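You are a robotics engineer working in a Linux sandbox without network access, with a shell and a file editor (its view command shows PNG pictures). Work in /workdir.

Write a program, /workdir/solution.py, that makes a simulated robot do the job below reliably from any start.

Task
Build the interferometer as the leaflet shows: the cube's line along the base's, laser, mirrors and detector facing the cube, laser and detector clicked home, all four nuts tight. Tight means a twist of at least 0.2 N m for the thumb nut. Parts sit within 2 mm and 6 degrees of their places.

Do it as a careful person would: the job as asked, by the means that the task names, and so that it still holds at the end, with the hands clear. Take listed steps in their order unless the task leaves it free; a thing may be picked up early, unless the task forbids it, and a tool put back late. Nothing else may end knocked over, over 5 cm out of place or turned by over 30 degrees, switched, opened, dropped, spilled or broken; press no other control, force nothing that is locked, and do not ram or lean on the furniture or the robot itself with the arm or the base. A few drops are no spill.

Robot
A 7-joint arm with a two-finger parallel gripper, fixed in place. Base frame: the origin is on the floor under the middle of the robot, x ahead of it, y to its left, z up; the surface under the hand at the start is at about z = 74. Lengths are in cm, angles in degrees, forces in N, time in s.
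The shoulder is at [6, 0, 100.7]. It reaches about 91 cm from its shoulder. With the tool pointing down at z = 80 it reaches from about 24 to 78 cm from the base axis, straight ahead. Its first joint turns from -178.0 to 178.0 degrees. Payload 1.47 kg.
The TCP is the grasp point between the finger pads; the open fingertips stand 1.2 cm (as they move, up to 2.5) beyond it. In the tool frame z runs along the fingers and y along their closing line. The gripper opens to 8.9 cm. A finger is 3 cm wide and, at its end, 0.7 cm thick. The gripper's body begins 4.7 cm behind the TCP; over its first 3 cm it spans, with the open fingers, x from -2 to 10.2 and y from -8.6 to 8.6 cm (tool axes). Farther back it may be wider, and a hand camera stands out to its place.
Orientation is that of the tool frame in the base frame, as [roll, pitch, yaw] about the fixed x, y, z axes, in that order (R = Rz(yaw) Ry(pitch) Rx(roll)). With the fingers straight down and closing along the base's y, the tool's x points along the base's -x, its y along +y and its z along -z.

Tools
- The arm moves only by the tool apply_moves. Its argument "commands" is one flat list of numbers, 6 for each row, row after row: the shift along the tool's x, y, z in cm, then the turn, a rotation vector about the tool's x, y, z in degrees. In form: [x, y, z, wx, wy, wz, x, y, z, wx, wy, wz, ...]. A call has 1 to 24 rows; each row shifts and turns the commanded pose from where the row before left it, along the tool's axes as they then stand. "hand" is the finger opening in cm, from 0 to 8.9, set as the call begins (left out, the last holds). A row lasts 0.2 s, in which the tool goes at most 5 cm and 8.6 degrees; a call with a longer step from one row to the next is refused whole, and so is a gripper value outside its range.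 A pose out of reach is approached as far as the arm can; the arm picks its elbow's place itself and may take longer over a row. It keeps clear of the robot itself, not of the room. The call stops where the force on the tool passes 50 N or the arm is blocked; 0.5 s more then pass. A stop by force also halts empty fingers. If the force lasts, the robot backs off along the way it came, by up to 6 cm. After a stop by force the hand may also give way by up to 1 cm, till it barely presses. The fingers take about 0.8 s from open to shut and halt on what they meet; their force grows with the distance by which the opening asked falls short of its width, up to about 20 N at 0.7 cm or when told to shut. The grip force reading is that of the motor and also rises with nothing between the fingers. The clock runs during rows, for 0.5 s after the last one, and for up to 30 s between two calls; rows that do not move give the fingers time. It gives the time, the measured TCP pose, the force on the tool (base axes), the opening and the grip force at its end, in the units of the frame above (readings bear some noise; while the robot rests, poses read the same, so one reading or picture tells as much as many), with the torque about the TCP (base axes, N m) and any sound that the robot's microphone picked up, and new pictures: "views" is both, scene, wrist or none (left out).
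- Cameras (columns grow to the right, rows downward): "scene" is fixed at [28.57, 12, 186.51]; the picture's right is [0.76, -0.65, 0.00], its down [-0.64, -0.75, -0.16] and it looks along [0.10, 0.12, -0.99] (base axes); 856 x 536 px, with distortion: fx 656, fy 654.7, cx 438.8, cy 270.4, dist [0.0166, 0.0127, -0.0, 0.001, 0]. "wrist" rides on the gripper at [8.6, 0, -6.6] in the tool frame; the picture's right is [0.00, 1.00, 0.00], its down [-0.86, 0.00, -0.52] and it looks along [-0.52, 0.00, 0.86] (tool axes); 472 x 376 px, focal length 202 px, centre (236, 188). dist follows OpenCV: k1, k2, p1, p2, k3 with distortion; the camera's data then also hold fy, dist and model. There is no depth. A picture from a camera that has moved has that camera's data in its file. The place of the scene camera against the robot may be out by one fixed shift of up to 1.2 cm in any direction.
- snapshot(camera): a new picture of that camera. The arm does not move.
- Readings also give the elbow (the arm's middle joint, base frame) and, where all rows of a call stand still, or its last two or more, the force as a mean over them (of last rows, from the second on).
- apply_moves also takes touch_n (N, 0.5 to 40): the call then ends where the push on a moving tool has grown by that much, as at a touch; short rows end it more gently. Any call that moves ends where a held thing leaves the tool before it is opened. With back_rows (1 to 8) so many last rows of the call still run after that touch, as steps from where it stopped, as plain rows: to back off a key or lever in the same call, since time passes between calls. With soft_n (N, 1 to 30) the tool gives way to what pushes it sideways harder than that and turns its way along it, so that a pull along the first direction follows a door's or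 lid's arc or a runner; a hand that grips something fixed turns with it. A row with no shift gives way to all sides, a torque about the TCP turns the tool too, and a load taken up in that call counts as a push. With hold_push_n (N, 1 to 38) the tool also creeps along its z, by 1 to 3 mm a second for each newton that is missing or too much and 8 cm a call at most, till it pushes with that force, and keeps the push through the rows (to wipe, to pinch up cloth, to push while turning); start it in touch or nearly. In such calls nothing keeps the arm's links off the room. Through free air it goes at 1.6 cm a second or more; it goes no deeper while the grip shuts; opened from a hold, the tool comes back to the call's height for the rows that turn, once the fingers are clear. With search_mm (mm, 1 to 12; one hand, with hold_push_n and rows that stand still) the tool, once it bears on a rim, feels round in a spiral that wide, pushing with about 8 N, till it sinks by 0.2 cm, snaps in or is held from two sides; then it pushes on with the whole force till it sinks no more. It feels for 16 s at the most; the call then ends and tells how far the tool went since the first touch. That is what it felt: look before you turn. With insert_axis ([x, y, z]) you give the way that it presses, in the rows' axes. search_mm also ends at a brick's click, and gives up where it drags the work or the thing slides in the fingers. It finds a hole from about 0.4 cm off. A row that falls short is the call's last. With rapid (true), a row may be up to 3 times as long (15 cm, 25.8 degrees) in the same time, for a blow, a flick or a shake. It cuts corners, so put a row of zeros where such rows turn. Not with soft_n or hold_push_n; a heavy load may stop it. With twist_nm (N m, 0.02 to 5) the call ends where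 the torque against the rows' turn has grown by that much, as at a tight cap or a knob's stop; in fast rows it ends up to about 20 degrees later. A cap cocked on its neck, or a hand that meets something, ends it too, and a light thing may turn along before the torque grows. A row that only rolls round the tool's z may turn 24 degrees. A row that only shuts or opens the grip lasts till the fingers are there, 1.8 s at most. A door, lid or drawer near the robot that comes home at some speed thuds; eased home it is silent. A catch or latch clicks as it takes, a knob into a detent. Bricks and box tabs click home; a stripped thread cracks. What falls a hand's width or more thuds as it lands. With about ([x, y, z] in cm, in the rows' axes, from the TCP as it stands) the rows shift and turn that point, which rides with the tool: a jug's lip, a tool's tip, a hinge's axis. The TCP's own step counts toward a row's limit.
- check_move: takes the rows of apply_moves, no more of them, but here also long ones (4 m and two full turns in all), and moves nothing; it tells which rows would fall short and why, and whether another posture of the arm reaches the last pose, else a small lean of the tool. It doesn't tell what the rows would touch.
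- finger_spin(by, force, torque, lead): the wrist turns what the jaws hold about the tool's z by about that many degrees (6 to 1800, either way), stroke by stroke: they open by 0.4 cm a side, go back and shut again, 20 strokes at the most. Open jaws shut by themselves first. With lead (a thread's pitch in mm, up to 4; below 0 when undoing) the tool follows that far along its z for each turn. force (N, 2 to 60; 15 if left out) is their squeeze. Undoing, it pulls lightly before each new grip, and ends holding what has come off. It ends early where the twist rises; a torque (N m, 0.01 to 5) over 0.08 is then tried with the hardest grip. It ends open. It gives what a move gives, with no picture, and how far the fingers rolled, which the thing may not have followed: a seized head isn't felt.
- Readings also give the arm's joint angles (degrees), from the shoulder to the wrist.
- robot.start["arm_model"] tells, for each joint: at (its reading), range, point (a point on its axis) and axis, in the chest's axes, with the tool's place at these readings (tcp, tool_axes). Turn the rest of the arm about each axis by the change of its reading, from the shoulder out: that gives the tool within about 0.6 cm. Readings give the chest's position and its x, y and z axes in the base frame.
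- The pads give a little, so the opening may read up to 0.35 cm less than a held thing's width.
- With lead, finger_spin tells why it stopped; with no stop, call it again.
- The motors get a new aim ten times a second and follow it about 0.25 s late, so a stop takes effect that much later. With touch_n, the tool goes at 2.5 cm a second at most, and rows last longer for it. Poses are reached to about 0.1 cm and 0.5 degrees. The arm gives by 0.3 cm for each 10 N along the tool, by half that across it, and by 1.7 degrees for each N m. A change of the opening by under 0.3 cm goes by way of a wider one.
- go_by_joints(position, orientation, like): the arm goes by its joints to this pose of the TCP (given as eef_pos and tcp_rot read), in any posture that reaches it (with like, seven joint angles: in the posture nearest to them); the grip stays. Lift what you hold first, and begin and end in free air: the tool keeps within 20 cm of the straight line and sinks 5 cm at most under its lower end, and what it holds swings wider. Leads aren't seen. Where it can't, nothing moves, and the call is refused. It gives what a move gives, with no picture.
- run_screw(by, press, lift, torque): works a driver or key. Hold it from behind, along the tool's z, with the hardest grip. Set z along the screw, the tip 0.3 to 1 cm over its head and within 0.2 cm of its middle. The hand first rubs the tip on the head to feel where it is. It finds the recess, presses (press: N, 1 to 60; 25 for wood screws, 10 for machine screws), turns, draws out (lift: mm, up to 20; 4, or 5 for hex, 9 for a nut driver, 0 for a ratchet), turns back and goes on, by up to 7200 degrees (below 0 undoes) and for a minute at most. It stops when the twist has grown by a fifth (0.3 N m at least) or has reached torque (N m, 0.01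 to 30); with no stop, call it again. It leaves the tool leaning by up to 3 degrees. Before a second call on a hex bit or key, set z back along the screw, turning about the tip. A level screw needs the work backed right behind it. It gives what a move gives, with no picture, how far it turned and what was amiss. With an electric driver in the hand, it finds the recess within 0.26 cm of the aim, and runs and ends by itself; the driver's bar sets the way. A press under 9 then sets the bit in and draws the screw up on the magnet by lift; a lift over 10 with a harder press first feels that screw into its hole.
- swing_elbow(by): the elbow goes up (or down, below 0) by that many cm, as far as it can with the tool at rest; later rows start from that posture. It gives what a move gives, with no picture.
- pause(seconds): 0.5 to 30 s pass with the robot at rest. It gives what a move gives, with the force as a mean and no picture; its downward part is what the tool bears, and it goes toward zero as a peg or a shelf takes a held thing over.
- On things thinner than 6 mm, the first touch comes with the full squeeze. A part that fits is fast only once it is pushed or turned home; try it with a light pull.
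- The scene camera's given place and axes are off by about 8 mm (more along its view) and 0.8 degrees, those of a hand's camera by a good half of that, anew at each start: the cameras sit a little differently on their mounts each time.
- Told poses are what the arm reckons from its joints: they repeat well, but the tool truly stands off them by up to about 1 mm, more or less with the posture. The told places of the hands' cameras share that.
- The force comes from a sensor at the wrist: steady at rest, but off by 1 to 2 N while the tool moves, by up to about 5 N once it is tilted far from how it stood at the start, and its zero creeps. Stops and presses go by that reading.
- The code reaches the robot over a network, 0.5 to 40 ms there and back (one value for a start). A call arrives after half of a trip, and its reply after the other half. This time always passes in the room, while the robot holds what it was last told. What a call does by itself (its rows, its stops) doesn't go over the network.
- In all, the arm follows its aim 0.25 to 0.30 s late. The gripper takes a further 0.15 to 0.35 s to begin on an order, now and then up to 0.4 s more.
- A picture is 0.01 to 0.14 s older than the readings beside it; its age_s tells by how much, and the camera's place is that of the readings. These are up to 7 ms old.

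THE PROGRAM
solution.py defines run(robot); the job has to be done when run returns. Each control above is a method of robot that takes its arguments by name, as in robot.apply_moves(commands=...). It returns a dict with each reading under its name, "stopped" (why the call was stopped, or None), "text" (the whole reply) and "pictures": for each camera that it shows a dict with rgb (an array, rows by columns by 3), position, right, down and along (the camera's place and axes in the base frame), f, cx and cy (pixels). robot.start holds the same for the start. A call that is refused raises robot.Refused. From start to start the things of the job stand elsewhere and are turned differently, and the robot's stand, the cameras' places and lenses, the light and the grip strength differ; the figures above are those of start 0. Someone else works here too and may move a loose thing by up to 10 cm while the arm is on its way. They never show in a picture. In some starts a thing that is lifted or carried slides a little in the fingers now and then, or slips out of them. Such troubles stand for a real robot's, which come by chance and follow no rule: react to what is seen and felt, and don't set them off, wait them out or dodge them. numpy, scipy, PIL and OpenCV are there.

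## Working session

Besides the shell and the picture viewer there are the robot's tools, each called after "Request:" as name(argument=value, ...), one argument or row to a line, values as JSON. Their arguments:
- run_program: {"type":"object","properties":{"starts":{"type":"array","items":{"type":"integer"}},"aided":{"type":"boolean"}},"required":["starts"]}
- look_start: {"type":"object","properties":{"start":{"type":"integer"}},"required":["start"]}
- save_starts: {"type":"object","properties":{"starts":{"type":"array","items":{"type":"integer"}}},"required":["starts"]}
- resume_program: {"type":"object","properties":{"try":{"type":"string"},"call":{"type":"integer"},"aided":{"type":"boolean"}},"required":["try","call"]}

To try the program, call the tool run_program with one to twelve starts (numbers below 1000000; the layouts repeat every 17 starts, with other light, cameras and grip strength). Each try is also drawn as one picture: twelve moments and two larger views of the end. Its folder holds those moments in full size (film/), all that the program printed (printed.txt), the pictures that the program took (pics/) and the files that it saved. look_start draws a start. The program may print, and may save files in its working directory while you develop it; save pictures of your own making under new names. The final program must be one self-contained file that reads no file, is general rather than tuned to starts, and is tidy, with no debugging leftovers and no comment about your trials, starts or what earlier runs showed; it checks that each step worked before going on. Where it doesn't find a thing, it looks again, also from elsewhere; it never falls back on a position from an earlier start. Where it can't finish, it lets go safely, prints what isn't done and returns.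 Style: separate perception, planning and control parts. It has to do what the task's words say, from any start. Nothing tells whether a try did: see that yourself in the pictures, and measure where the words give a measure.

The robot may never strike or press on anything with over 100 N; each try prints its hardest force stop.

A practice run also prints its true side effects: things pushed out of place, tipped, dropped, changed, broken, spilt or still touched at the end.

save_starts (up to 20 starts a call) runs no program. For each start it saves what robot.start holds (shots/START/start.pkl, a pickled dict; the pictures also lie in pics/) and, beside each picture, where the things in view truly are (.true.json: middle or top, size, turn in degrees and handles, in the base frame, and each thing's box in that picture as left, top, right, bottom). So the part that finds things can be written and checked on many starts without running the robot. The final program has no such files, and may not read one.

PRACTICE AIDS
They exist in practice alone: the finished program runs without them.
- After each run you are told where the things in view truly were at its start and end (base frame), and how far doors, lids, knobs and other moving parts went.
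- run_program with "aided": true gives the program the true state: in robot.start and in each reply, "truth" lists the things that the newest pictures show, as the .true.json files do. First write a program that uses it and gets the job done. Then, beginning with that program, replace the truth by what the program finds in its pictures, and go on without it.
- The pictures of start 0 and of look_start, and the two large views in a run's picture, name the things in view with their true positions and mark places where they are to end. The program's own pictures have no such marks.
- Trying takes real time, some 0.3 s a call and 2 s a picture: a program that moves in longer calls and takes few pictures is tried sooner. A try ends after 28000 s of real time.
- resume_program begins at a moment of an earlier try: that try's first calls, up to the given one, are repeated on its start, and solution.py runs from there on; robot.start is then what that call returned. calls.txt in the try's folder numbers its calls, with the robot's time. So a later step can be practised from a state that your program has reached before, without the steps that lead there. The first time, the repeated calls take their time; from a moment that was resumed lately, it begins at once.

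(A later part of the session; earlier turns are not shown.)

```bash
cd /workdir && wc -l src/*.py && cat src/40_arm.py && cat src/45_pilot.py
```

```text
   116 src/00_head.py
   190 src/10_shapes.py
   236 src/12_kit.py
   275 src/20_view.py
   203 src/22_fit.py
   101 src/24_base.py
   329 src/26_survey.py
    90 src/30_kin.py
    58 src/32_clear.py
   377 src/34_grasp.py
   138 src/40_arm.py
   209 src/45_pilot.py
   293 src/50_build.py
    14 src/60_run.py
  2629 total


# ======================================================================================
# Control
# ======================================================================================

class Arm:
    """The robot's controls in terms of poses, and its wrist camera."""

    def __init__(self, robot):
        self.robot, self.reply = robot, robot.start
        self.kinematics, self.optics = Kinematics(robot.start), Optics()
        self.aim = self.tool        # the pose that the arm was last told to take
        self.clicks = 0             # how many catches were heard to take
        self.held = None            # the transfer under way

    @property
    def tool(self):
        return Pose(self.reply["eef_pos"], Rotation.from_euler("xyz", self.reply["tcp_rot"], degrees=True).as_matrix())

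    @property
    def joints(self):
        return np.array(self.reply["joint angles"], float)

    @property
    def width(self):
        return self.reply["width"]

    @property
    def holding(self):
        """Whether the fingers still have the thing between them."""
        return self.held is not None and self.width > 0.4 * self.held.grasp.width

    def call(self, control, **arguments):
        """Runs one control and tells why it stopped early, if it did."""
        try:
            self.reply = getattr(self.robot, control)(**arguments)
        except self.robot.Refused as refusal:
            raise Refusal(f"{control} was refused: {refusal}") from None
        self.clicks += any(sound in str(self.reply.get("heard")) for sound in ("snap", "click"))
        return self.reply["stopped"] or ("the pose is out of reach" if "out of reach" in self.reply["text"] else None)

    def glide(self, target, step=2.0, **options):
        """Goes straight to the pose, in rows of at most that step; tells why it stopped early, if it did."""
        while True:
            distance, angle = self.aim.gap(target)
            count = max(1, math.ceil(distance / step - 1e-6), math.ceil(angle / (3 * min(step, 2.5)) - 1e-6))
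            spin = Rotation.from_matrix(self.aim.R.T @ target.R).as_rotvec(degrees=True) / count
            shift = (target.p - self.aim.p) @ self.aim.R / count
            rows = [np.r_[Rotation.from_rotvec(-k * spin, degrees=True).apply(shift), spin] for k in range(min(count, 24))]
            begin = self.aim
            self.aim = begin @ Pose(len(rows) * shift, Rotation.from_rotvec(len(rows) * spin, degrees=True).as_matrix())
            stopped = self.call("apply_moves", commands=np.ravel(rows).tolist(), **options)
            if stopped:
                way = unit(self.aim.p - begin.p)
                self.aim = Pose(begin.p + way * (way @ (self.tool.p - begin.p)), self.aim.R if angle < 1 else self.tool.R)
            if stopped or count <= 24:
                return stopped

    def move(self, target, step=2.0, **options):
        """A straight move that has to arrive."""
        stopped = self.glide(target, step, **options)
        if not stopped and self.tool.gap(target)[0] > 0.25:
            self.aim = self.tool
            stopped = self.glide(target, step, **options)
        if stopped or self.tool.gap(target)[0] > 0.6:
            raise Trouble(f"a move ended early: {stopped or 'it fell short'}")

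    def press(self, force, search=0):
        """Pushes straight down; with a search width (mm), feels round for the hole first."""
        options = dict(search_mm=search) if search else {}
        self.call("apply_moves", commands=[0] * 18, hold_push_n=force, insert_axis=(-self.tool.R[2]).tolist(), **options)
        self.aim = self.tool
        self.glide(self.tool.raised(-0.3), 0.1, touch_n=0.5)      # a stop by touch takes the push off again

    def screw_down(self, torque, lead):
        """Turns what lies between the jaws clockwise for a while; returns the twist that ended it, or 0."""
        stopped = self.call("finger_spin", by=1800, torque=torque, lead=lead) or ""
        self.aim = self.tool
        felt = re.search(r"at about ([0-9.]+) N m", stopped)
        return torque if "rose to the torque" in stopped else float(felt[1]) if felt else 0.0

    def roll_back(self, pose, wrist):
        """Goes to a pose on the tool's own axis, rolling the way that brings the last joint back to that angle."""
        self.move(self.aim @ level((0, 0, 0), (wrist - self.joints[6]) / 2), 2.5)
        self.move(pose, 2.5)

    def swing_to(self, pose, q):
        orientation = Rotation.from_matrix(pose.R).as_euler("xyz", degrees=True)
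        stopped = self.call("go_by_joints", position=pose.p.tolist(), orientation=orientation.tolist(), like=q.tolist())
        self.aim = self.tool if stopped else pose
        if stopped or (self.held and not self.holding):
            raise Trouble(f"a swing was broken off: {stopped or 'the fingers are empty'}")

    def swing_along(self, path, end):
        """Follows joint angles to the pose at their end, in swings short enough to keep near a straight line."""
        poses = [self.kinematics.forward(q)[0] for q in path[:-1]] + [end]
        points, last = np.array([pose.p for pose in poses]), len(path) - 1
        here, there = 0, last
        while here < last:
            arc = points[here:there + 1]
            bulge = np.linalg.norm(np.cross(arc - arc[0], unit(arc[-1] - arc[0])), axis=1).max()
            sag = min(arc[0, 2], arc[-1, 2]) - arc[:, 2].min()
            if bulge < 10 and sag < 3.5 and np.abs(path[there] - path[here])[:6].max() < 50:
                try:
                    self.swing_to(poses[there], path[there])
                    here = there
                except Refusal:
                    if there - here == 1:
                        self.move(poses[there])
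                        here = there
            there = last if here == there else (here + there + 1) // 2

    def carry_along(self, path, end):
        """Goes the same way slowly, so that a thing which slips is not flung; tells whether the posture is the same."""
        poses = [self.kinematics.forward(q)[0] for q in np.linspace(path[0], path[-1], 6 * len(path))[:-1]] + [end]
        marks = [self.aim]
        for pose, following in zip(poses, poses[1:]):
            if max(np.divide(marks[-1].gap(following), (2.5, 7.5))) > 1:
                marks.append(pose)
        marks.append(end)
        rows = [np.r_[step.p, Rotation.from_matrix(step.R).as_rotvec(degrees=True)]
                for step in (a.inv() @ b for a, b in zip(marks, marks[1:]))]
        stopped = None
        while rows and not stopped:
            stopped, rows = self.call("apply_moves", commands=np.ravel(rows[:24]).tolist()), rows[24:]
        self.aim = self.tool if stopped else end
        debug("carried", self.joints - path[-1], np.round(self.tool.gap(end), 2))
        if not self.holding or stopped and "reach" not in stopped:
            raise Trouble(f"carrying was broken off: {stopped or 'the fingers are empty'}")
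        return not stopped and np.abs(self.joints - path[-1]).max() < 20

    def set_hand(self, opening):
        self.call("apply_moves", commands=[0] * 6, hand=float(np.clip(opening, 0, WIDE_OPEN)))

    def look(self):
        self.call("apply_moves", commands=[0] * 6, views="wrist")
        return View(self.reply["pictures"]["wrist"], self.tool, self.width, self.optics)


class Pilot:
    """Takes the hand about over the bench, and to places to look from."""

    def __init__(self, arm, planner):
        self.arm, self.planner = arm, planner

    def travel(self, goal, opening=None, by_joints=False):
        """Takes the tool, with what it holds, over everything to the pose; empty fingers are set to the opening."""
        arm, held = self.arm, self.arm.held
        load = [CAMERA_POD] + (Thing(held.thing.kind, held.grasp.tool.inv()).solids if held else [])
        width = opening or arm.width
        leaving = Boxes(hand_solids(max(width, arm.width), min(width, arm.width)) + load)
        risen, path, sunk = self.planner.route(arm.tool, arm.joints, goal, leaving, Boxes(hand_solids(width) + load),
                                               held and held.thing)
        if arm.tool.gap(risen)[0] > 0.2:
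            arm.move(risen)
        if abs(width - arm.width) > 0.15:
            arm.set_hand(width)
        if by_joints or not held:
            arm.swing_along(path, sunk)
        elif not arm.carry_along(path, sunk):
            return self.travel(goal, by_joints=True)
        if sunk.gap(goal)[0] > 0.05:
            arm.move(goal, 1.5, touch_n=10)

    def back_off(self):
        """Draws the fingers back along their length, slowly at first."""
        start = self.arm.aim
        way = -start.R[:, 2] * Planner.APPROACH
        self.arm.move(start.shifted(way / 2), 0.5)
        if self.arm.kinematics.posture(start.shifted(way), 0) is not None:
            self.arm.glide(start.shifted(way))

    def look_from(self, tools):
        """Pictures from those of the tool's poses that the arm gets to."""
        views = []
        for tool in tools:
            try:
                self.travel(tool, WIDE_OPEN)
                views.append(self.arm.look())
            except Trouble as trouble:
                self.planner.mishaps.append(tool)
                print(f"Skipping a view: {trouble}.")
        if not views:
            raise Trouble("no picture could be taken")
        return views

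    def look_down(self, eyes):
        """Pictures from high over everything, with the camera as near these points as the arm reaches."""
        kinematics = self.arm.kinematics
        found = [kinematics.camera_at(eye, hand_down(kinematics.azimuth(eye), -25)) for eye in eyes]
        return self.look_from([tool for tool, _ in found if tool])

    def look_round(self, point, count=3, distance=5.5, first=0):
        """Close pictures of a point from different sides."""
        tools = self.planner.viewpoints(point, count, distance, first)
        if self.arm.tool.gap(tools[-1])[1] < self.arm.tool.gap(tools[0])[1]:
            tools.reverse()
        return self.look_from(tools)


# The side of the base that the camera is on, its place from there (outward, to the left, up), and the tool's lean.
CALIBRATION_VIEWS = [(0, (-9, -19, 25), -25), (0, (-9, 19, 25), -25), (0, (2, 0, 20), -25), (0, (13, 0, 15), 18),
                     (80, (7, 0, 17), 0), (155, (7, 0, 17), 0), (90, (0, 0, 19), -30), (-80, (13, 0, 15), 18),
                     (-155, (7, 0, 17), 0), (-90, (0, 0, 19), -30)]


def find_base(arm):
    """Finds the base and, from its dots, the camera's true seat and the bench's height."""
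    kinematics = arm.kinematics

    def look(eye, heading, lean):
        tool, q = kinematics.camera_at(eye, hand_down(heading, lean))
        try:
            if tool:
                arm.swing_to(tool, q)
                return arm.look()
        except Trouble as trouble:
            print(f"Skipping a view: {trouble}.")
        return None

    def from_above(point):
        return look(np.r_[point[:2], NOMINAL_TABLE + 38], kinematics.azimuth(point), -25)

    view = View(arm.reply["pictures"]["wrist"], arm.tool, arm.width, arm.optics)
    for azimuth in (20, -20, 60, -60, 0, 40, -40, None):
        likeness, pose = guess_base(view) if view else (0, None)
        if 0.3 < likeness < 0.5:
            view = from_above(pose.p + 6 * unit((kinematics.shoulder - pose.p) * (1, 1, 0)))
            likeness, pose = guess_base(view) if view else (0, None)
        if likeness > 0.4:
            views = [look(pose.p + turn(EZ, heading) @ place, heading, lean)
                     for side, place, lean in CALIBRATION_VIEWS for heading in [kinematics.azimuth(pose.p) + side]]
            views = [view for view in views if view]
            try:
                world = World(calibrate(views, pose, arm.optics))
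                arm.optics.balance = white_balance(views, world.base.pose)
                track_base(world, views)
                return world
            except Trouble as trouble:
                print(f"Looking further for the base: {trouble}.")
        if azimuth is not None:
            view = from_above(kinematics.shoulder + 55 * turn(EZ, azimuth) @ EX)
    raise Lost("the base was not found")


class Scout:
    """Finds things, and looks whether they sit right."""

    SURVEYS = [[(45, 10), (42, -12), (24, -12), (25, 10), (6, -12), (0, 10), (-12, -12), (-25, 10), (-30, -12),
                (-48, -12), (-45, 10)],
               [(52, -14), (50, 6), (36, 22), (33, -3), (33, -18), (15, -18), (14, 6), (-3, -18), (-14, 6),
                (-21, -18), (-39, -18), (-35, 0), (-36, 22), (-52, 4), (-54, -14)]]

    def __init__(self, pilot, world):
        self.pilot, self.world = pilot, world
        self.surveys = 0

    def survey(self):
        """Looks over the whole bench, from other places than the last time, and maps it anew."""
        world = self.world
        height = 25 - 3 * (self.surveys % 3) * ({WALL, LID} <= {thing.kind for thing in world.things})
        views = self.pilot.look_down([world.base.pose((x, y, height)) for x, y in self.SURVEYS[self.surveys % 2]])
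        if not self.surveys:
            world.outline = bench_outline(views, world)
        self.surveys += 1
        map_bench(world, views)

    def check_base(self, views):
        """Makes sure of where the base stands, with further pictures from above if these do not show it."""
        world = self.world
        if not track_base(world, views):
            views = self.pilot.look_down(world.base.pose([(-9, -9, 27), (0, 2, 27), (9, -9, 27)]))
            if not (track_base(world, views) or find_moved_base(world, views)):
                raise Trouble("the base was not recognised")

    def inspect(self, lead):
        """Looks closely at the place of a lead; returns the thing of that kind which is there, if any."""
        world, kind = self.world, lead.kind
        point = lead.pose.p + max(world.support(lead.pose.p, lead) + 1.3 - lead.pose.p[2], 0) * EZ
        try:
            views = self.pilot.look_round(point, 3, 5.5 if kind in SMALL_KINDS else 14 if kind is WALL else 10)
        except Trouble:
            world.forget(lead)
            raise
        if kind in SMALL_KINDS:
            identify(world, views, point, 6.5, exact=True)
            gaps = {thing: apart(thing.pose.p, point) for thing in world.loose(kind)}
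            if lead.credit and world.on_base(point) and min(gaps.values(), default=np.inf) > 6.5:
                if match := find_by_edges(kind, point, views, world):
                    world.things.append(Thing(kind, match.pose, weight=np.inf, credit=lead.credit - 1))
                    return world.things[-1]
            return max((thing for thing in gaps if gaps[thing] < 3), key=lambda thing: thing.weight, default=None)
        match = examine_large(lead, views, world)
        debug("large", kind.name, lead.pose.local(match.pose.p), f"q{match.quality:.2f} e{match.edges:.2f} t{match.pose.tilt:.1f}")
        if match.quality < kind.doubt or match.edges < 0.2:
            world.forget(lead)
            return None
        far, lead.pose = apart(match.pose.p, point) > 4, match.pose
        return self.inspect(lead) if far else lead

    def search_round(self, point):
        """A wider look round a place where a thing was lost."""
        point = np.r_[point[:2], self.world.table + 1.3]
        identify(self.world, self.pilot.look_round(point, 3, 14), point, 14)

    def locate(self, kind, seat):
        """A thing of that kind, just seen from close by."""
        world = self.world
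        for _ in range(3):
            tried = []
            while len(tried) < 8:
                leads = [lead for lead in world.ranked(kind, (world.base.pose @ seat).p)
                         if all(apart(lead.pose.p, place) > 1.2 for place in tried)]
                if not leads:
                    break
                believed = leads[0] in world.things
                tried.append(leads[0].pose.p)
                thing = self.inspect(leads[0])
                if thing:
                    return thing
                if believed and kind in SMALL_KINDS:
                    self.search_round(tried[-1])
            print(f"The {kind.name} is not where it was thought to be; looking over the bench again.")
            self.survey()
        raise Lost(f"the {kind.name} was not found")

    def is_seated(self, thing, seat):
        """Looks whether a thing sits in its seat, from more sides before it says no."""
        world, views = self.world, []
        for first in (0, 120):
            views += self.pilot.look_round((world.base.pose @ seat).p, 2, 5.5 if thing.kind in SMALL_KINDS else 12, first)
            self.check_base(views)
            goal = nearest_twin(thing.kind, world.base.pose @ seat, thing.pose)
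            if in_seat(thing, goal, views, world):
                thing.pose = goal
                return True
        return False

    def strays(self):
        """Those of the parts built into the sockets that are seen to be no longer there."""
        world = self.world
        views = self.pilot.look_round(world.base.pose.raised(1.4).p, 3, 12)
        self.check_base(views)
        parts = [thing for thing in world.things if thing.built_in and thing.step < len(SOCKETS)]
        return [part for part in parts if any(Sight(view, world, [part]).shows(part.pose.p) > 0.5 for view in views)
                and not in_seat(part, part.pose, views, world) and not self.is_seated(part, STEPS[part.step][1])]
```

```bash
cd /workdir && cat src/50_build.py src/60_run.py
```

```text
class Handler:
    """Picks things up, carries them, and sets them down or in."""

    def __init__(self, pilot, world):
        self.pilot, self.arm, self.planner, self.world = pilot, pilot.arm, pilot.planner, world

    def pick(self, transfer):
        """Takes hold of the thing, after a last look that it still lies there."""
        arm, world, thing, grasp = self.arm, self.world, transfer.thing, transfer.grasp
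        tool = thing.pose @ grasp.tool
        self.pilot.travel(tool.shifted(-tool.R[:, 2] * self.planner.approach(thing)), grasp.opening)
        if not still_there(thing, arm.look(), world):
            raise Trouble(f"the {thing.kind.name} is no longer where it was")
        if arm.glide(tool, 0.5, touch_n=5):
            world.bumps += [solid.placed(arm.tool) for solid in fingertip_shadows(grasp.opening)]
            if arm.tool.gap(tool)[0] > 0.5:
                self.pilot.back_off()
                raise Trouble(f"the fingers met something on their way to the {thing.kind.name}")
            short = tool.R[:, 2] * (tool.local(arm.tool.p)[2] - 0.12)       # near enough: it takes hold a little higher
            arm.move(tool.shifted(short))
            grasp = transfer.grasp = replace(grasp, tool=thing.pose.inv() @ arm.aim)
        arm.set_hand(0)
        debug("closed", arm.width, grasp.width, arm.reply["finger_force"], arm.reply["ft_force"])
        if abs(arm.width + 0.05 - grasp.width) > min(0.35, grasp.width / 2):
            arm.set_hand(max(grasp.opening, arm.width + 0.5))
            self.pilot.back_off()
            raise Trouble(f"the fingers did not close on the {thing.kind.name} as they should")
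        world.bumps, arm.held, thing.step = [], transfer, None
        transfer.seen = find_in_hand(thing, grasp.tool.inv(), arm.look(), world)[0]

    def lift(self):
        """Lifts the held thing straight off where it lay, gently in case it is caught."""
        held = self.arm.held
        height = HOVER_HEIGHTS[held.thing.kind] if self.world.on_base(held.origin.p) else Planner.LIFT
        self.arm.move(self.arm.aim.raised(height), 0.5, touch_n=7)

    def check_hold(self):
        if not self.arm.holding:
            raise Trouble(f"the {self.arm.held.thing.kind.name} has slipped out")

    def check_grip(self):
        """Makes sure of how the thing sits in the fingers, and returns the picture of it."""
        held, view = self.arm.held, self.arm.look()
        kind = held.thing.kind
        self.check_hold()
        seen, edges = follow_in_hand(held.thing, held.seen, view, self.world)
        distance, angle = seen.gap(held.seen)
        askew = kind in SMALL_KINDS and (distance > 0.65 or angle > 13 or seen_shift(kind, held.seen, seen) > 0.35)
        debug("shift", f"{seen_shift(kind, held.seen, seen):.2f} d{distance:.2f} a{angle:.1f} e{edges:.2f}")
        if kind not in SMALL_KINDS:
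            held.grasp, held.seen = replace(held.grasp, tool=seen.inv()), seen
        elif askew:
            held.slip(seen @ held.seen.inv())
        elif (sunk := sunk_in_hand(held.thing, held.seen, view, self.world)) > 0.17:
            debug("sunk", sunk)
            held.slip(Pose(-sunk * view.tool.R[2]))
        if askew or edges < 0.2:
            raise Trouble(f"the {kind.name} has slid in the fingers")
        held.thing.pose = view.tool @ held.grasp.tool.inv()
        return view

    def let_go(self):
        """Opens a little and draws the fingers back."""
        arm, held = self.arm, self.arm.held
        held.thing.pose, arm.held = arm.tool @ held.grasp.tool.inv(), None
        arm.set_hand(held.grasp.width + 0.7)
        arm.aim = arm.tool
        self.pilot.back_off()

    def put_down(self):
        """Carries the held thing to its goal on the bench and sets it down there, by touch."""
        arm, held = self.arm, self.arm.held
        self.pilot.travel(held.goal.raised(3) @ held.grasp.tool)
        if not arm.glide(held.goal.raised(1.1) @ held.grasp.tool, 0.4, touch_n=3):
            arm.glide(held.goal.raised(-1) @ held.grasp.tool, 0.1, touch_n=3)
        early = (arm.tool @ held.grasp.tool.inv()).p[2] - held.goal.p[2]
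        debug("put down", (arm.tool @ held.grasp.tool.inv()).p - held.goal.p, arm.reply["ft_force"], bool(arm.reply["stopped"]))
        self.check_hold()
        if early > 0.7 and len(self.world.taken) < 3:
            self.world.taken.append(held.goal.p)
            raise Trouble(f"something is in the way where the {held.thing.kind.name} was to be set down")
        self.let_go()
        held.thing.pose = held.goal

    def aim(self, seat, height):
        """Holds the thing that high over its seat, by what the camera shows; returns the tool's pose when it is home."""
        arm, held, world = self.arm, self.arm.held, self.world

        def home():
            return nearest_twin(held.thing.kind, world.base.pose @ seat, held.goal) @ held.grasp.tool

        arm.move(home().raised(height), 0.8, touch_n=8)
        if not track_base(world, [self.check_grip()]):
            raise Trouble("the base is not where it was")
        arm.move(home().raised(height), 0.8, touch_n=8)
        return home()

    def lower_home(self, home):
        """Goes down by touch, feeling for the way in where the thing catches; returns how high it stays."""
        arm = self.arm
        for tries in range(3):
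            if tries:
                arm.press(8, 3)
                debug("searched", arm.tool.p - home.p)
            if not tries or arm.tool.p[2] - home.p[2] > 0.1:
                arm.glide(arm.aim.raised(home.p[2] - arm.aim.p[2] - 0.5), 0.1, touch_n=4)
            debug("lowered", arm.tool.p - home.p, arm.reply["ft_force"])
            self.check_hold()
            if arm.tool.p[2] - home.p[2] < 0.2:
                break
        return arm.tool.p[2] - home.p[2]

    def click_home(self, clicks):
        """Pushes till the catch is heard to take; failing that, tries it with a light pull."""
        arm = self.arm
        for force in (10, 16, 24):
            if arm.clicks == clicks:
                arm.press(force)
        if arm.clicks == clicks and not arm.glide(arm.tool.raised(0.4), 0.1, touch_n=2.5):
            raise Trouble(f"the {arm.held.thing.kind.name} did not click home")

    def tighten(self, home):
        """Sets the held nut on its thread and runs it down till it is tight."""
        arm = self.arm
        arm.glide(home.raised(-0.25), 0.1, touch_n=3)
        debug("nut lowered", arm.tool.p - home.p)
        for _ in range(2):
            if arm.tool.p[2] - home.p[2] > ENTRY_HEIGHTS[NUT] - 0.2:
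                arm.press(5, 3)
                debug("nut searched", arm.tool.p - home.p)
        self.check_hold()
        if arm.tool.p[2] - home.p[2] > ENTRY_HEIGHTS[NUT] - 0.15 or apart(arm.tool.p, home.p) > 0.55:
            raise Trouble("the nut did not go onto its stud")
        wrist, twists = arm.joints[6], []
        for _ in range(8):
            twists.append(arm.screw_down(NUT_TORQUE, NUT_PITCH))
            debug("spun", arm.tool.p - home.p, twists[-1], arm.reply["joint angles"])
            if arm.width < arm.held.grasp.width - 0.6:
                arm.glide(arm.tool.raised(3), 0.5)
                raise Trouble("the nut has come off its stud")
            if twists[-1] >= 1.2 * TIGHT or sum(twist >= TIGHT for twist in twists) == 3:
                return
            if arm.reply["stopped"] or arm.tool.p[2] < home.p[2] or apart(arm.tool.p, home.p) > 0.12:
                arm.set_hand(arm.held.grasp.width + 1.2)
                arm.roll_back(home.raised(max(arm.tool.p[2] - home.p[2], 0)), wrist)
        raise Trouble("the nut did not come tight")

    def insert(self, seat):
        """Brings the held thing home in its seat."""
        held, clicks = self.arm.held, self.arm.clicks
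        kind, home = held.thing.kind, held.goal @ held.grasp.tool
        if not held.in_place:
            self.lift()
            self.pilot.travel(home.raised(HOVER_HEIGHTS[kind]))
            self.aim(seat, HOVER_HEIGHTS[kind])
            home = self.aim(seat, ENTRY_HEIGHTS[kind] + 0.5)
        if kind is NUT:
            self.tighten(home)
        elif self.lower_home(home) > (0.2 if ENTRY_HEIGHTS[kind] == RIM else 0.9):     # the others cannot topple
            raise Trouble(f"the {kind.name} did not go into its place")
        if kind in (LASER, DETECTOR):
            self.click_home(clicks)

    def note_fall(self):
        """Notes that the thing has left the fingers about here, and raises the hand off whatever lies below."""
        arm, world, thing = self.arm, self.world, self.arm.held.thing
        p, arm.held = thing.pose.p, None
        if thing.kind in SMALL_KINDS:
            thing.pose = level(np.r_[p[:2], world.support(p) + thing.kind.rest_height(np.eye(3))], thing.pose.yaw)
            thing.weight, thing.credit = np.inf, 3
        else:
            world.forget(thing)
            world.taken.append(p)
        arm.glide(arm.tool.raised(max(world.table + (13 if thing.kind in SMALL_KINDS else 18) - arm.tool.p[2], 1)), 1.0)

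    def set_aside(self):
        """After a mishap: puts what is still held on the bench, or notes where it fell."""
        arm, held = self.arm, self.arm.held
        arm.set_hand(0)
        arm.aim, thing = arm.tool, held.thing
        thing.pose = arm.tool @ held.grasp.tool.inv()
        if not arm.holding:
            return self.note_fall()
        low = self.world.table + 7 - min(solid.corners[:, 2].min() for solid in thing.solids)
        stopped = low > 0 and arm.glide(arm.tool.raised(low), 0.3, touch_n=7)
        if stopped and "reach" not in stopped:
            if arm.holding:
                arm.glide(arm.tool.raised(-3), 0.1, touch_n=3)
                self.let_go()
            raise Trouble(f"the {thing.kind.name} could not be lifted")
        held.goal, held.final = self.planner.parking(held), False
        return self.put_down()


class Builder:
    """Carries out the leaflet's steps."""

    ATTEMPTS = 16       # for each step

    def __init__(self, arm, world):
        self.arm, self.world, self.planner = arm, world, Planner(arm.kinematics, world)
        pilot = Pilot(arm, self.planner)
        self.scout, self.handler = Scout(pilot, world), Handler(pilot, world)
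        self.unchecked = None       # a thing that was put in its seat but not yet looked at there
        self.shaken = False         # whether there was a mishap since the built-in parts were last looked over
        self.hemmed = None          # the step for whose thing a neighbour has been taken away

    def recover(self):
        """Frees the hand after a mishap, and looks where things have got to."""
        mishap = self.arm.held is not None
        if mishap:
            self.shaken = True
            self.handler.set_aside()
        if self.world.taken:
            self.scout.survey()
        if mishap:
            self.scout.check_base(self.scout.pilot.look_round(self.world.base.pose.p, 1, 14))

    def look_over(self):
        """Makes sure that what was built in is still in its place; the steps of any strays are open again."""
        strays, self.shaken = self.scout.strays(), False
        for thing in strays:
            thing.step = self.hemmed = None
        if strays:
            raise Trouble(f"out of place: {', '.join(thing.kind.name for thing in strays)}")

    def carry_out(self, transfer, seat):
        """One pick and place; where it fails with the thing in hand or untouched, the planner is told."""
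        arm, handler = self.arm, self.handler
        debug("plan", transfer.thing.kind.name, transfer.final, f"lean {180 - (transfer.thing.pose @ transfer.grasp.tool).tilt:.0f}",
              f"t{transfer.origin.tilt:.0f} w{transfer.grasp.width:.1f}/{transfer.grasp.opening:.1f} m{transfer.grasp.merit:.2f}", transfer.grasp.tool.p)
        try:
            handler.pick(transfer)
            if transfer.final:
                handler.insert(seat)
                self.unchecked = transfer.thing
                handler.let_go()
            else:
                handler.lift()
                handler.put_down()
        except Trouble:
            if arm.holding or not arm.held:
                self.planner.mishaps.append((transfer.goal if arm.held else transfer.origin) @ transfer.grasp.tool)
            raise

    def attempt(self, step):
        """Brings the thing for one of the leaflet's steps nearer its seat; once it is seen there, the step is done."""
        kind, seat = STEPS[step]
        if not self.unchecked:
            thing = self.scout.locate(kind, seat)
            transfer = self.planner.next_transfer(thing, seat)
            if transfer.final and (kind in (WALL, LID) or self.shaken and kind is not NUT):
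                self.look_over()
            if transfer.thing is not thing:
                self.hemmed = step
            self.carry_out(transfer, seat)
            if transfer.thing is thing:
                self.hemmed = None
        if self.unchecked:
            thing, seated = self.unchecked, self.scout.is_seated(self.unchecked, seat)
            self.unchecked = None
            if not seated:
                raise Trouble(f"the {kind.name} does not sit right")
            thing.step, self.planner.mishaps = step, []

    def build(self):
        while self.scout.surveys < 2 and not {WALL, LID, LEAFLET} <= {thing.kind for thing in self.world.things}:
            self.scout.survey()
        attempts = [0] * len(STEPS)
        while self.world.open_steps:
            step = self.hemmed if self.hemmed in self.world.open_steps else self.world.open_steps[0]
            attempts[step] += 1
            if attempts[step] > self.ATTEMPTS:
                raise Lost(f"the {STEPS[step][0].name} could not be built in")
            try:
                self.recover()
                self.attempt(step)
            except Trouble as trouble:
                print(f"Trying again: {trouble}.")

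    def stand_clear(self):
        """Sets down what is still held and raises the hand well over the bench."""
        arm = self.arm
        for _ in range(4):
            try:
                if arm.held:
                    self.handler.set_aside()
                arm.glide(self.planner.above(arm.tool, 26, arm.joints, None)[0] or arm.tool.raised(5))
                return
            except Trouble as trouble:
                print(f"While standing clear: {trouble}.")


def run(robot):
    arm, builder = Arm(robot), None
    try:
        builder = Builder(arm, find_base(arm))
        builder.build()
        print("The interferometer is built.")
    except (Lost, Trouble) as reason:
        left = builder.world.open_steps if builder else range(len(STEPS))
        print(f"Stopped: {reason}. Not built in: {', '.join(STEPS[step][0].name for step in left)}.")
    finally:
        if builder:
            builder.stand_clear()
```

```bash
cd /workdir && grep -l "heard: .*pop" runs/*/trace.txt; ls runs | tail -30; for r in 022_206 022_211; do echo "== $r"; grep -B9 -A4 "heard: .*pop" runs/$r/trace.txt | cut -c1-260; done
```

```text
runs/013_start21/trace.txt
runs/013_start23/trace.txt
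runs/018_start34/trace.txt
runs/018_start46/trace.txt
runs/018_start47/trace.txt
runs/019_start100/trace.txt
runs/019_start116/trace.txt
runs/020_start119/trace.txt
runs/020_start131/trace.txt
runs/021_start147/trace.txt
runs/021_start148/trace.txt
runs/021_start152/trace.txt
runs/022_start206/trace.txt
runs/022_start209/trace.txt
runs/022_start211/trace.txt
runs/023_start215/trace.txt
runs/024_start229/trace.txt
runs/024_start237/trace.txt
runs/025_start305/trace.txt
023_start214
023_start215
023_start216
023_start217
023_start218
023_start219
023_start220
023_start221
023_start223
023_start225
024_start227
024_start228
024_start229
024_start231
024_start233
024_start234
024_start236
024_start237
024_start240
024_start241
024_start242
024_start243
025_start300
025_start301
025_start302
025_start303
025_start304
025_start305
025_start306
025_start307
== 022_206
== 022_211grep: runs/022_206/trace.txt: No such file or directory
grep: runs/022_211/trace.txt: No such file or directory
```

```bash
cd /workdir && cat dev/main.py | head -120; cat src/12_kit.py | sed -n 1,236p
```

```text
# ---- development harness
import pickle, time, traceback, sys, base64, os
np.set_printoptions(precision=2, suppress=True, linewidth=200)
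KINDS={k.name:k for k in (*SMALL_KINDS,WALL,LID,BOARD,TRAY,LEAFLET,BASE)}
SEEN=[]; LOG=[]; CALLS=[0]; STATES={}; B=[None]; T0=time.time()
TRACE=open('trace.txt','w')
def debug(*a):
    print('   #',*a,file=TRACE)
    if str(a[0]).startswith(('==== end','!')): _print(f'[{CALLS[0]}]',*a)
_print=print
def print(*a,**k):
    if 'file' not in k:
        _print('   # PRINT',*a,file=TRACE); SEEN.append(a[0])
        if a[0].endswith('dropped.') or SEEN.count(a[0])>2 or len(SEEN)>14 and not a[0].startswith(('LOST','Stop')): return
        a=(f'[{CALLS[0]} s{B[0] and DONE(B[0])}]',str(a[0]).replace('Trying again: ','')[:70])+a[1:]
    _print(*a,**k)
DONE=lambda b:(b.world.open_steps+[20])[0]
def pack(b):
    w=b.world; h=b.arm.held; t=lambda x:(x.kind.name,x.pose.p,x.pose.R,x.built_in,x.weight)
    return dict(things=[t(x) for x in w.things],leads=[t(x) for x in w.leads],outline=w.outline,table=w.table,corr=(b.arm.optics.correction.p,b.arm.optics.correction.R),bal=b.arm.optics.balance,
      done=DONE(b),surveys=b.scout.surveys,held=h and (w.things.index(h.thing) if h.thing in w.things else None,h.grasp.tool.p,h.grasp.tool.R,h.grasp.width))
def unpack_world(d):
    t=lambda x:Thing(KINDS[x[0]],Pose(x[1],x[2]),0 if x[3] else None,x[4]); th=[t(x) for x in d['things']]
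    w=World(th[0].pose); w.things=th; w.base=th[0]; w.leads=[t(x) for x in d['leads']]; w.outline=d['outline']; w.table=d['table']
    w.base.pose=level(w.base.pose.p,w.base.pose.yaw)
    for x in th:
        if x.built_in:
            x.step=min((n for n,(k,s) in enumerate(STEPS) if k is x.kind),key=lambda n:apart(w.base.pose(STEPS[n][1].p),x.pose.p)); g=w.base.pose@STEPS[x.step][1]; x.pose=min(twins(x.kind,g),key=lambda t:t.gap(x.pose)[1])
    return w
def run(robot):
    if RESUME:
        d=pickle.loads(base64.b64decode(RESUME)); robot.start.setdefault('arm_model',d['arm_model']); robot.start.setdefault('chest position',d['chest']); CALLS[0]=d['call']
    arm=Arm(robot); extra=dict(arm_model=robot.start['arm_model'],chest=robot.start['chest position'])
    call0,look0,inst0=Arm.call,Arm.look,Builder.attempt
    def call(s,c,**k):
        r=call0(s,c,**k); CALLS[0]+=1; f=sys._getframe(1); names=[]
        while f and len(names)<3 and f.f_code.co_name!='inst': names.append(f.f_code.co_name); f=f.f_back
        q=s.reply; e=s.aim.inv()@s.tool; kk={a:x for a,x in k.items() if a not in('commands','position','orientation','like')}
        extra_text=' | '.join(l for l in q['text'].split('\n') if not l.startswith(('t:','eef_pos','tcp_rot','ft_force','wrist_t','width','finger_f','joint','elbow','chest','mean force','pic','wrist')) and l.strip())
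        print(CALLS[0],round(q['t']),'<'.join(names),kk or '',len(k.get('commands',()))//6,q['eef_pos'],'e',(s.tool.p-s.aim.p).round(2).tolist(),Rotation.from_matrix(e.R).as_rotvec(degrees=True).round(1).tolist(),'F',q.get('mean force',q['ft_force']),q['wrist_torque'],'w',q['width'],'J4',round(q['joint angles'][3]),extra_text[:400],file=TRACE); return r
    def look(s):
        v=look0(s); f=sys._getframe(1); pic={k:x for k,x in s.reply['pictures']['wrist'].items() if k!='rgb'}
        LOG.append(dict(call=CALLS[0],tag=f.f_code.co_name+'<'+f.f_back.f_code.co_name+'<'+f.f_back.f_back.f_code.co_name,pic=pic,png=cv2.imencode('.png',v.rgb)[1],tool=(v.tool.p,v.tool.R),width=v.width,state=B[0] and pack(B[0]))); return v
    def inst(s,step):
        STATES.setdefault(step,dict(pack(s),call=CALLS[0],**extra)); debug('==== step',step,STEPS[step][0].name,'t',round(s.arm.reply['t']),'real',round(time.time()-T0),'MB',__import__('resource').getrusage(0).ru_maxrss//1024)
        if step>=STOP: raise Lost('stop')
        return inst0(s,step)
    Arm.call,Arm.look,Builder.attempt=call,look,inst
    if RESUME:
        b=B[0]=Builder(arm,unpack_world(d)); arm.optics.correction=Pose(*d['corr']); arm.optics.balance=d['bal']; b.scout.surveys=d['surveys']
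    else: b=B[0]=Builder(arm,find_base(arm))
    try: EXPERIMENT(b) if EXPERIMENT else b.build()
    except Lost as e: print('LOST',e)
    except Exception: print(traceback.format_exc()[-300:]); print(traceback.format_exc(),file=TRACE)
    try: b.stand_clear()
    except Exception: print(traceback.format_exc()[-300:])
    debug('==== end done',DONE(b),'t',round(b.arm.reply['t']),'real',round(time.time()-T0),'MB',__import__('resource').getrusage(0).ru_maxrss//1024)
    pickle.dump(dict(log=LOG,states=STATES),open('log.pkl','wb')); TRACE.close()


@dataclass(eq=False)
class Kind:
    """One sort of thing: its shape, the sides that it can have uppermost, and its symmetries."""
    shape: Shape
    ups: tuple = (EZ,)
    period: float = 360         # it looks the same after this turn about its own z; 0 if round
    reversible: bool = False    # it looks the same upside down
    tells: tuple = ()           # the materials that give it away
    faint: float = 7.0          # the least change of colour that counts as one of its edges
    doubt: float = 0.22         # the least quality of a true match, for the large things
    footing: int = None         # how many of its solids it rests on, if not all
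    handles: tuple = (0,)       # the solids that it may be held by
    knobbly: bool = False       # its front and back cannot be gripped
    bite: float = 1.4           # how far down the fingers best reach round it

    @property
    def name(self):
        return self.shape.name

    @property
    def half(self):
        return self.shape.half

    @property
    def radius(self):
        return float(np.linalg.norm(self.half[:2])) if self.period else float(self.half[0])

    def uprightness(self, R):
        """1 if it stands with axes R, about 0 if it lies, less the more turns it takes to stand it up."""
        if self.reversible:
            return abs(R[2, 2])
        return R[2, 2] - 0.7 * abs(R[2, 1]) * self.knobbly

    def rest_height(self, R):
        """Height of the origin over the surface that the thing lies on with axes R."""
        depths = []
        for solid in self.shape.solids[:self.footing]:
            up = (R @ solid.pose.R)[2]
            across = math.hypot(up[0], up[1]) * solid.half[0] if solid.round else np.abs(up[:2]) @ solid.half[:2]
            depths.append(across + abs(up[2]) * solid.half[2] - R[2] @ solid.pose.p)
        return max(depths)


def slide(name, colour, window, pane="any"):
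    shape = Shape(name).box((0.8, 2.4, 2.8), colour).spot(EZ, (0, 0, 1.4), 0.13, "any")
    shape.spot(-EZ, (0, 0, -1.4), 0.13, "any", edges=False)
    for side in (EX, -EX):
        shape.spot(side, 0.4 * side + 0.25 * EZ, window, "pane")
        if pane != "any":
            shape.spot(side, 0.4 * side + 0.25 * EZ, window - 0.17, pane, edges=False)
    return Kind(shape, (EZ, -EZ, EX, EY), 180, tells=(colour,))


def cube():
    shape = Shape("cube", 0.12).box((2, 2, 2.2), "glass").patch(EZ, flat(-1, 1, -1, 1, 1.1), "white", edges=False)
    shape.patch(EZ, flat(-1.25, 1.25, -0.16, 0.16, 1.1) @ turn(EZ, -45), "any", edges=False)
    shape.patch(EZ, flat(-1.2, 1.2, -0.08, 0.08, 1.1) @ turn(EZ, -45), "stroke")
    shape.solids.append(block((-0.99, -0.99, 1), (0.99, 0.99, 1.101), "white"))
    return Kind(shape, (EZ, -EZ, EX, EY), 180, tells=("white", "glass"))


def mirror():
    shape = Shape("mirror").box((1.4, 2.6, 2.8), "black").patch(EZ, flat(0.35, 0.7, -1.3, 1.3, 1.4), "white")
    shape.spot(EX, (0.7, 0, 0.25), 1.05, "silver")
    for y, z in ((0.8, 0.75), (-0.8, -0.55)):
        shape.cylinder(0.28, 0.4, "brass", (-0.9, y, z), EX, edges=False)
        shape.spot(-EX, (-0.7, y, z), 0.35, "any", edges=False)
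    return Kind(shape, (EZ, -EZ, EX, -EX, EY, -EY), tells=("black",), knobbly=True)


def detector():
    shape = Shape("detector").box((0.8, 2.6, 2.8), "green").patch(EZ, flat(0.08, 0.4, -1.3, 1.3, 1.4), "white")
    shape.box((0.2, 1.0, 1.0), "black", (0.5, 0, 0.25), edges=False).spot(EX, (0.6, 0, 0.25), 0.35, "any", edges=False)
    shape.spot(EX, (0.4, 0, 0.25), 0.6, "any", edges=False)
    for side in (EX, -EX):
        pins = [0.4 * side + (0, y, z) for y, z in ((-1.1, -1.4), (1.1, -1.4), (1.1, -0.8), (-1.1, -0.8))]
        shape.patch(side, pins, "pins", edges=False)
    return Kind(shape, (EZ, -EZ, EX, -EX, EY, -EY), tells=("green",), knobbly=True)


def laser():
    shape = Shape("laser").box((2.8, 2, 2.6), "brass").patch(EZ, flat(-1.2, 1.2, -0.82, 0.82, 1.3), "yellow", edges=False)
    shape.patch(EZ, [(-0.8, -0.55, 1.3), (0.95, 0, 1.3), (-0.8, 0.55, 1.3)], "ink")
    shape.spot(EX, (1.4, 0, 0.35), 0.48, "ink").spot(EX, (1.4, 0, 0.35), 0.27, "red", edges=False)
    return Kind(shape, (EZ, -EZ, EX, -EX, EY, -EY), tells=("brass",))


def cartridge():
    shape = Shape("cartridge").cylinder(1.1, 2.6, "grey").spot(EZ, (0, 0, 1.3), 0.85, "orange")
    return Kind(shape, (EZ, -EZ, EX), 0, tells=("grey", "orange"))


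def sleeve():
    shape = Shape("sleeve").cylinder(0.8, 3.6, "grey")
    for side in (EZ, -EZ):
        shape.spot(side, side * 1.8, 0.36, "any")
    return Kind(shape, (EZ, EX), 0, True, ("grey",))


def nut():
    """A knurled disc, the frame in its middle, on a narrower boss."""
    shape = Shape("nut").cylinder(1.25, 0.9, "brass").spot(EZ, (0, 0, 0.45), 0.275, "any")
    shape.cylinder(0.65, 0.45, "brass", (0, 0, -0.675)).spot(-EZ, (0, 0, -0.9), 0.275, "any")
    return Kind(shape, (EZ, -EZ, EX), 0, tells=("brass",))


def wall():
    shape = Shape("wall", 0.6, 0.6)
    for side in (-1, 1):
        shape.box((19.2, 0.4, 3.6), "soot", (0, side * 7.7, 0), edges=False)
        shape.box((0.4, 15.0, 3.6), "soot", (side * 9.4, 0, 0), edges=False)
    for (x, y), sense in (((9.6, 7.9), 1), ((9.2, 7.5), -1)):
        shape.outline(flat(-x, x, -y, y, 1.8), sense).outline(flat(-x, x, -y, y, -1.8), sense, foot=True)
    return Kind(shape, period=180, reversible=True, doubt=0.05, handles=(0, 1, 2, 3), bite=2.2)


def lid():
    top = LID_THICKNESS / 2
    shape = Shape("lid", 0.3, 0.4).box((24, 17, LID_THICKNESS), "any", edges=False)
    shape.solids[0].material = "pane"
    corners = np.array(flat(-12, 12, -8.5, 8.5, top))
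    for a, b in zip(corners, np.roll(corners, -1, axis=0)):
        shape.line(a, b, EZ, EZ)
    shape.patch(EZ, flat(-8.05, -2.97, -6.33, -4.67, top), "yellow")
    shape.cylinder(KNOB_RADIUS, KNOB_HEIGHT, "black", (0, 0, top + KNOB_HEIGHT / 2))
    shape.solids.append(block((-8.2, -6.5, 0), (-2.8, -4.5, top + 0.01), "yellow"))
    return Kind(shape, tells=("black",), handles=(1,), faint=4.0, bite=1.7)


def board():
    shape = Shape("board", 0.8, 0.8).box((24.8, 12, 0.8), "board")
    shape.solids += [block((x - 1.4, y - 1.8, 0.4), (x + 1.4, y + 1.8, 0.8), "board")
                     for x in np.arange(-2, 3) * 4.96 for y in (-3, 3)]
    return Kind(shape, period=180)


def tray():
    shape = Shape("tray", 0.8, 0.8).box((23.7, 12.7, 0.4), "pink", edges=False)
    corners = flat(-11.85, 11.85, -6.35, 6.35, 0.65)
    shape.outline(corners, 1)
    for a, b in zip(corners, np.roll(corners, -1, axis=0)):
        shape.solids.append(block(a, (b - 0.4 * np.sign(a + b)) * (1, 1, 0), "pink"))
    return Kind(shape, period=180)


def leaflet():
    """A wedge-shaped stand; the frame lies in the middle of its face's lower edge."""
    shape = Shape("leaflet", 1.0, 1.0)
    up = turn(EX, LEAFLET_SLOPE)
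    strip = np.array([(x, y, 0) for x in midpoints(42, 1.0) for y in np.arange(0.4, 4, 0.8)])
    shape.add_surface(strip @ up.T, up[:, 2], 42 * 4, "paper")
    shape.add_surface(-strip, EZ, -42 * 4, "paper")     # paper in front of the edge speaks against a pose
    shape.line((-21, 0, 0), (21, 0, 0), up[:, 2], up[:, 2])
    for x in (-21, 21):
        shape.line((x, 0, 0), up @ (x, 12, 0), up[:, 2], up[:, 2])
    shape.solids = [block((-21, 0, 0), (21, 16, 0.2), "paper"),
                    Solid(Pose(up @ (0, 15, -8), up), np.array([21, 15, 8]), "paper")]
    return Kind(shape, footing=1)


def base():
    shape = Shape("base", 0.5, 0.25).box((24, 17, 1.4), "steel", (0, 0, -1.1), edges=False)
    shape.box((18.2, 14.8, 0.4), "steel", (0, 0, -0.2), edges=False).outline(flat(-12, 12, -8.5, 8.5, -0.48), 1)
    for kind, seat in SOCKETS:
        floor = level(seat.p * (1, 1, 0), seat.yaw)
        shape.solids.append(Solid(floor.raised(RIM / 2), np.r_[kind.half[:2] + 0.35, RIM / 2], "steel", not kind.period))
        for grow, sense, z in ((0.35, 1, RIM - 0.06), (0.35, 1, 0), (0.04, -1, RIM - 0.06)) if kind.period else ():
            x, y = kind.half[:2] + grow
            shape.outline(floor(flat(-x, x, -y, y, z)), sense, foot=not z)
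    for stud in STUDS:
        shape.cylinder(0.27, STUD_TOP - PLATE_TOP, "any", stud + (STUD_TOP + PLATE_TOP) / 2 * EZ)
    for dot in DOTS:
        shape.spot(EZ, dot, DOT_RADIUS, "any")
    return Kind(shape, faint=5.0)


# The base's frame lies in the middle of its deck, with x from the laser to the cube.
DECK_HEIGHT, PLATE_TOP, STUD_TOP, RIM = 1.8, -0.4, 4.8, 0.5
LID_THICKNESS, KNOB_RADIUS, KNOB_HEIGHT, LEAFLET_SLOPE = 0.5, 1.2, 2.2, 58.6
NUT_PITCH = 0.8                         # mm
TIGHT, NUT_TORQUE = 0.2, 0.27           # N m: what counts as tight, and what the nuts are turned to
STUDS = np.array(flat(-10.85, 10.85, -7.34, 7.34, 0))
DOTS = np.array([(-7.042, -2.18, 0), (-3.912, -2.18, 0), (-1.369, -2.18, 0),
                 (5.03, 3.016, 0), (5.03, -3.211, 0), (5.03, -5.838, 0)])
DOT_RADIUS = 0.42
DOT_COLOURS = [(180, 153, 82), (115, 82, 158), (65, 102, 172), (198, 171, 52), (178, 56, 51), (60, 140, 72)]

CUBE, MIRROR, DETECTOR, LASER, CARTRIDGE = cube(), mirror(), detector(), laser(), cartridge()
LENS, APERTURE = slide("lens", "blue", 0.93), slide("aperture", "purple", 0.3)
FILTER, WAVE_PLATE = slide("filter", "red", 0.97, "ruby"), slide("wave plate", "yellow", 0.8)
SLEEVE, NUT = sleeve(), nut()
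WALL, LID, BOARD, TRAY, LEAFLET = wall(), lid(), board(), tray(), leaflet()

# The leaflet's steps in their order; a part's x is the way that it faces.
SOCKETS = [(kind, level((x, y, kind.half[2]), yaw)) for kind, x, y, yaw in (
    (CUBE, 2.6, 0, 0), (MIRROR, 7.4, 0, 180), (MIRROR, 2.6, 5.8, -90), (DETECTOR, 2.6, -6, 90), (LASER, -7.2, 0, 0),
    (LENS, -1.4, 0, 0), (APERTURE, -4, 0, 0), (CARTRIDGE, -5.5, 4.7, 0), (FILTER, 2.6, -3.3, 90),
    (WAVE_PLATE, 2.6, 3.1, 90))]
STEPS = (SOCKETS + [(SLEEVE, level(stud + (PLATE_TOP + 1.8) * EZ)) for stud in STUDS]
         + [(WALL, level((0, 0, PLATE_TOP + 1.8))), (LID, level((0, 0, PLATE_TOP + 3.6 + LID_THICKNESS / 2)))]
         + [(NUT, level(stud + (PLATE_TOP + 4.5 + LID_THICKNESS) * EZ)) for stud in STUDS[[0, 2, 1, 3]]])
# How high over its seat a part first meets the base, and how high over it the part is carried in.
ENTRY_HEIGHTS = {kind: RIM for kind, _ in SOCKETS} | {SLEEVE: 5.2, WALL: 0.4, LID: 1.6, NUT: 1.1}
HOVER_HEIGHTS = {kind: 3.6 for kind, _ in SOCKETS} | {SLEEVE: 6.4, WALL: 6.0, LID: 3.4, NUT: 2.1}
BASE = base()
SMALL_KINDS = list(dict.fromkeys(kind for kind, _ in STEPS if kind not in (WALL, LID)))


def finger_reach(width):
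    """How far the fingertips stand beyond the TCP; they swing on links as they close."""
    return math.sqrt(5.5 ** 2 - (width / 2 - 0.9) ** 2) - 3.0


def hand_solids(width, shut=None):
    """The gripper in the tool's frame; given 'shut', all that it sweeps as it closes to that width."""
    inner = (width if shut is None else shut) / 2
    tip, y = max(finger_reach(width), finger_reach(2 * inner)), width / 2
    fingers = [((1.5, inner, tip - 3.9), (-1.5, y + 0.7, tip)), ((0.9, y, tip - 4.2), (-0.9, y + 1.3, tip - 1.25)),
               ((1.6, y, tip - 5.5), (-1.6, y + 1.9, tip - 3.9)), ((1.6, y - 0.5, -8), (-1.6, y + 4.2, tip - 5.2))]
    return ([block(np.multiply(a, (1, side, 1)), np.multiply(b, (1, side, 1))) for a, b in fingers for side in (1, -1)]
            + [block((-2, -5, -8), (2, 5, -4.6)), block((-4.5, -5.5, -29), (4.5, 5.5, -8))])


def fingertip_shadows(width):
    """Thin plates just beyond the outer part of each fingertip."""
    tip, y = finger_reach(width), width / 2
    return [block((-1.2, side * (y + 0.3), tip), (1.2, side * (y + 0.6), tip + 0.1)) for side in (1, -1)]


CAMERA_POD = block((2, -3, -14), (10.8, 3, -4.5))
CAMERA_SEAT = np.array([8.6, 0, -6.6])
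WIDE_OPEN = 8.8
NOMINAL_TABLE = 74.0
BLANKET = 4.2       # no small loose part stands much higher than this over the bench
```

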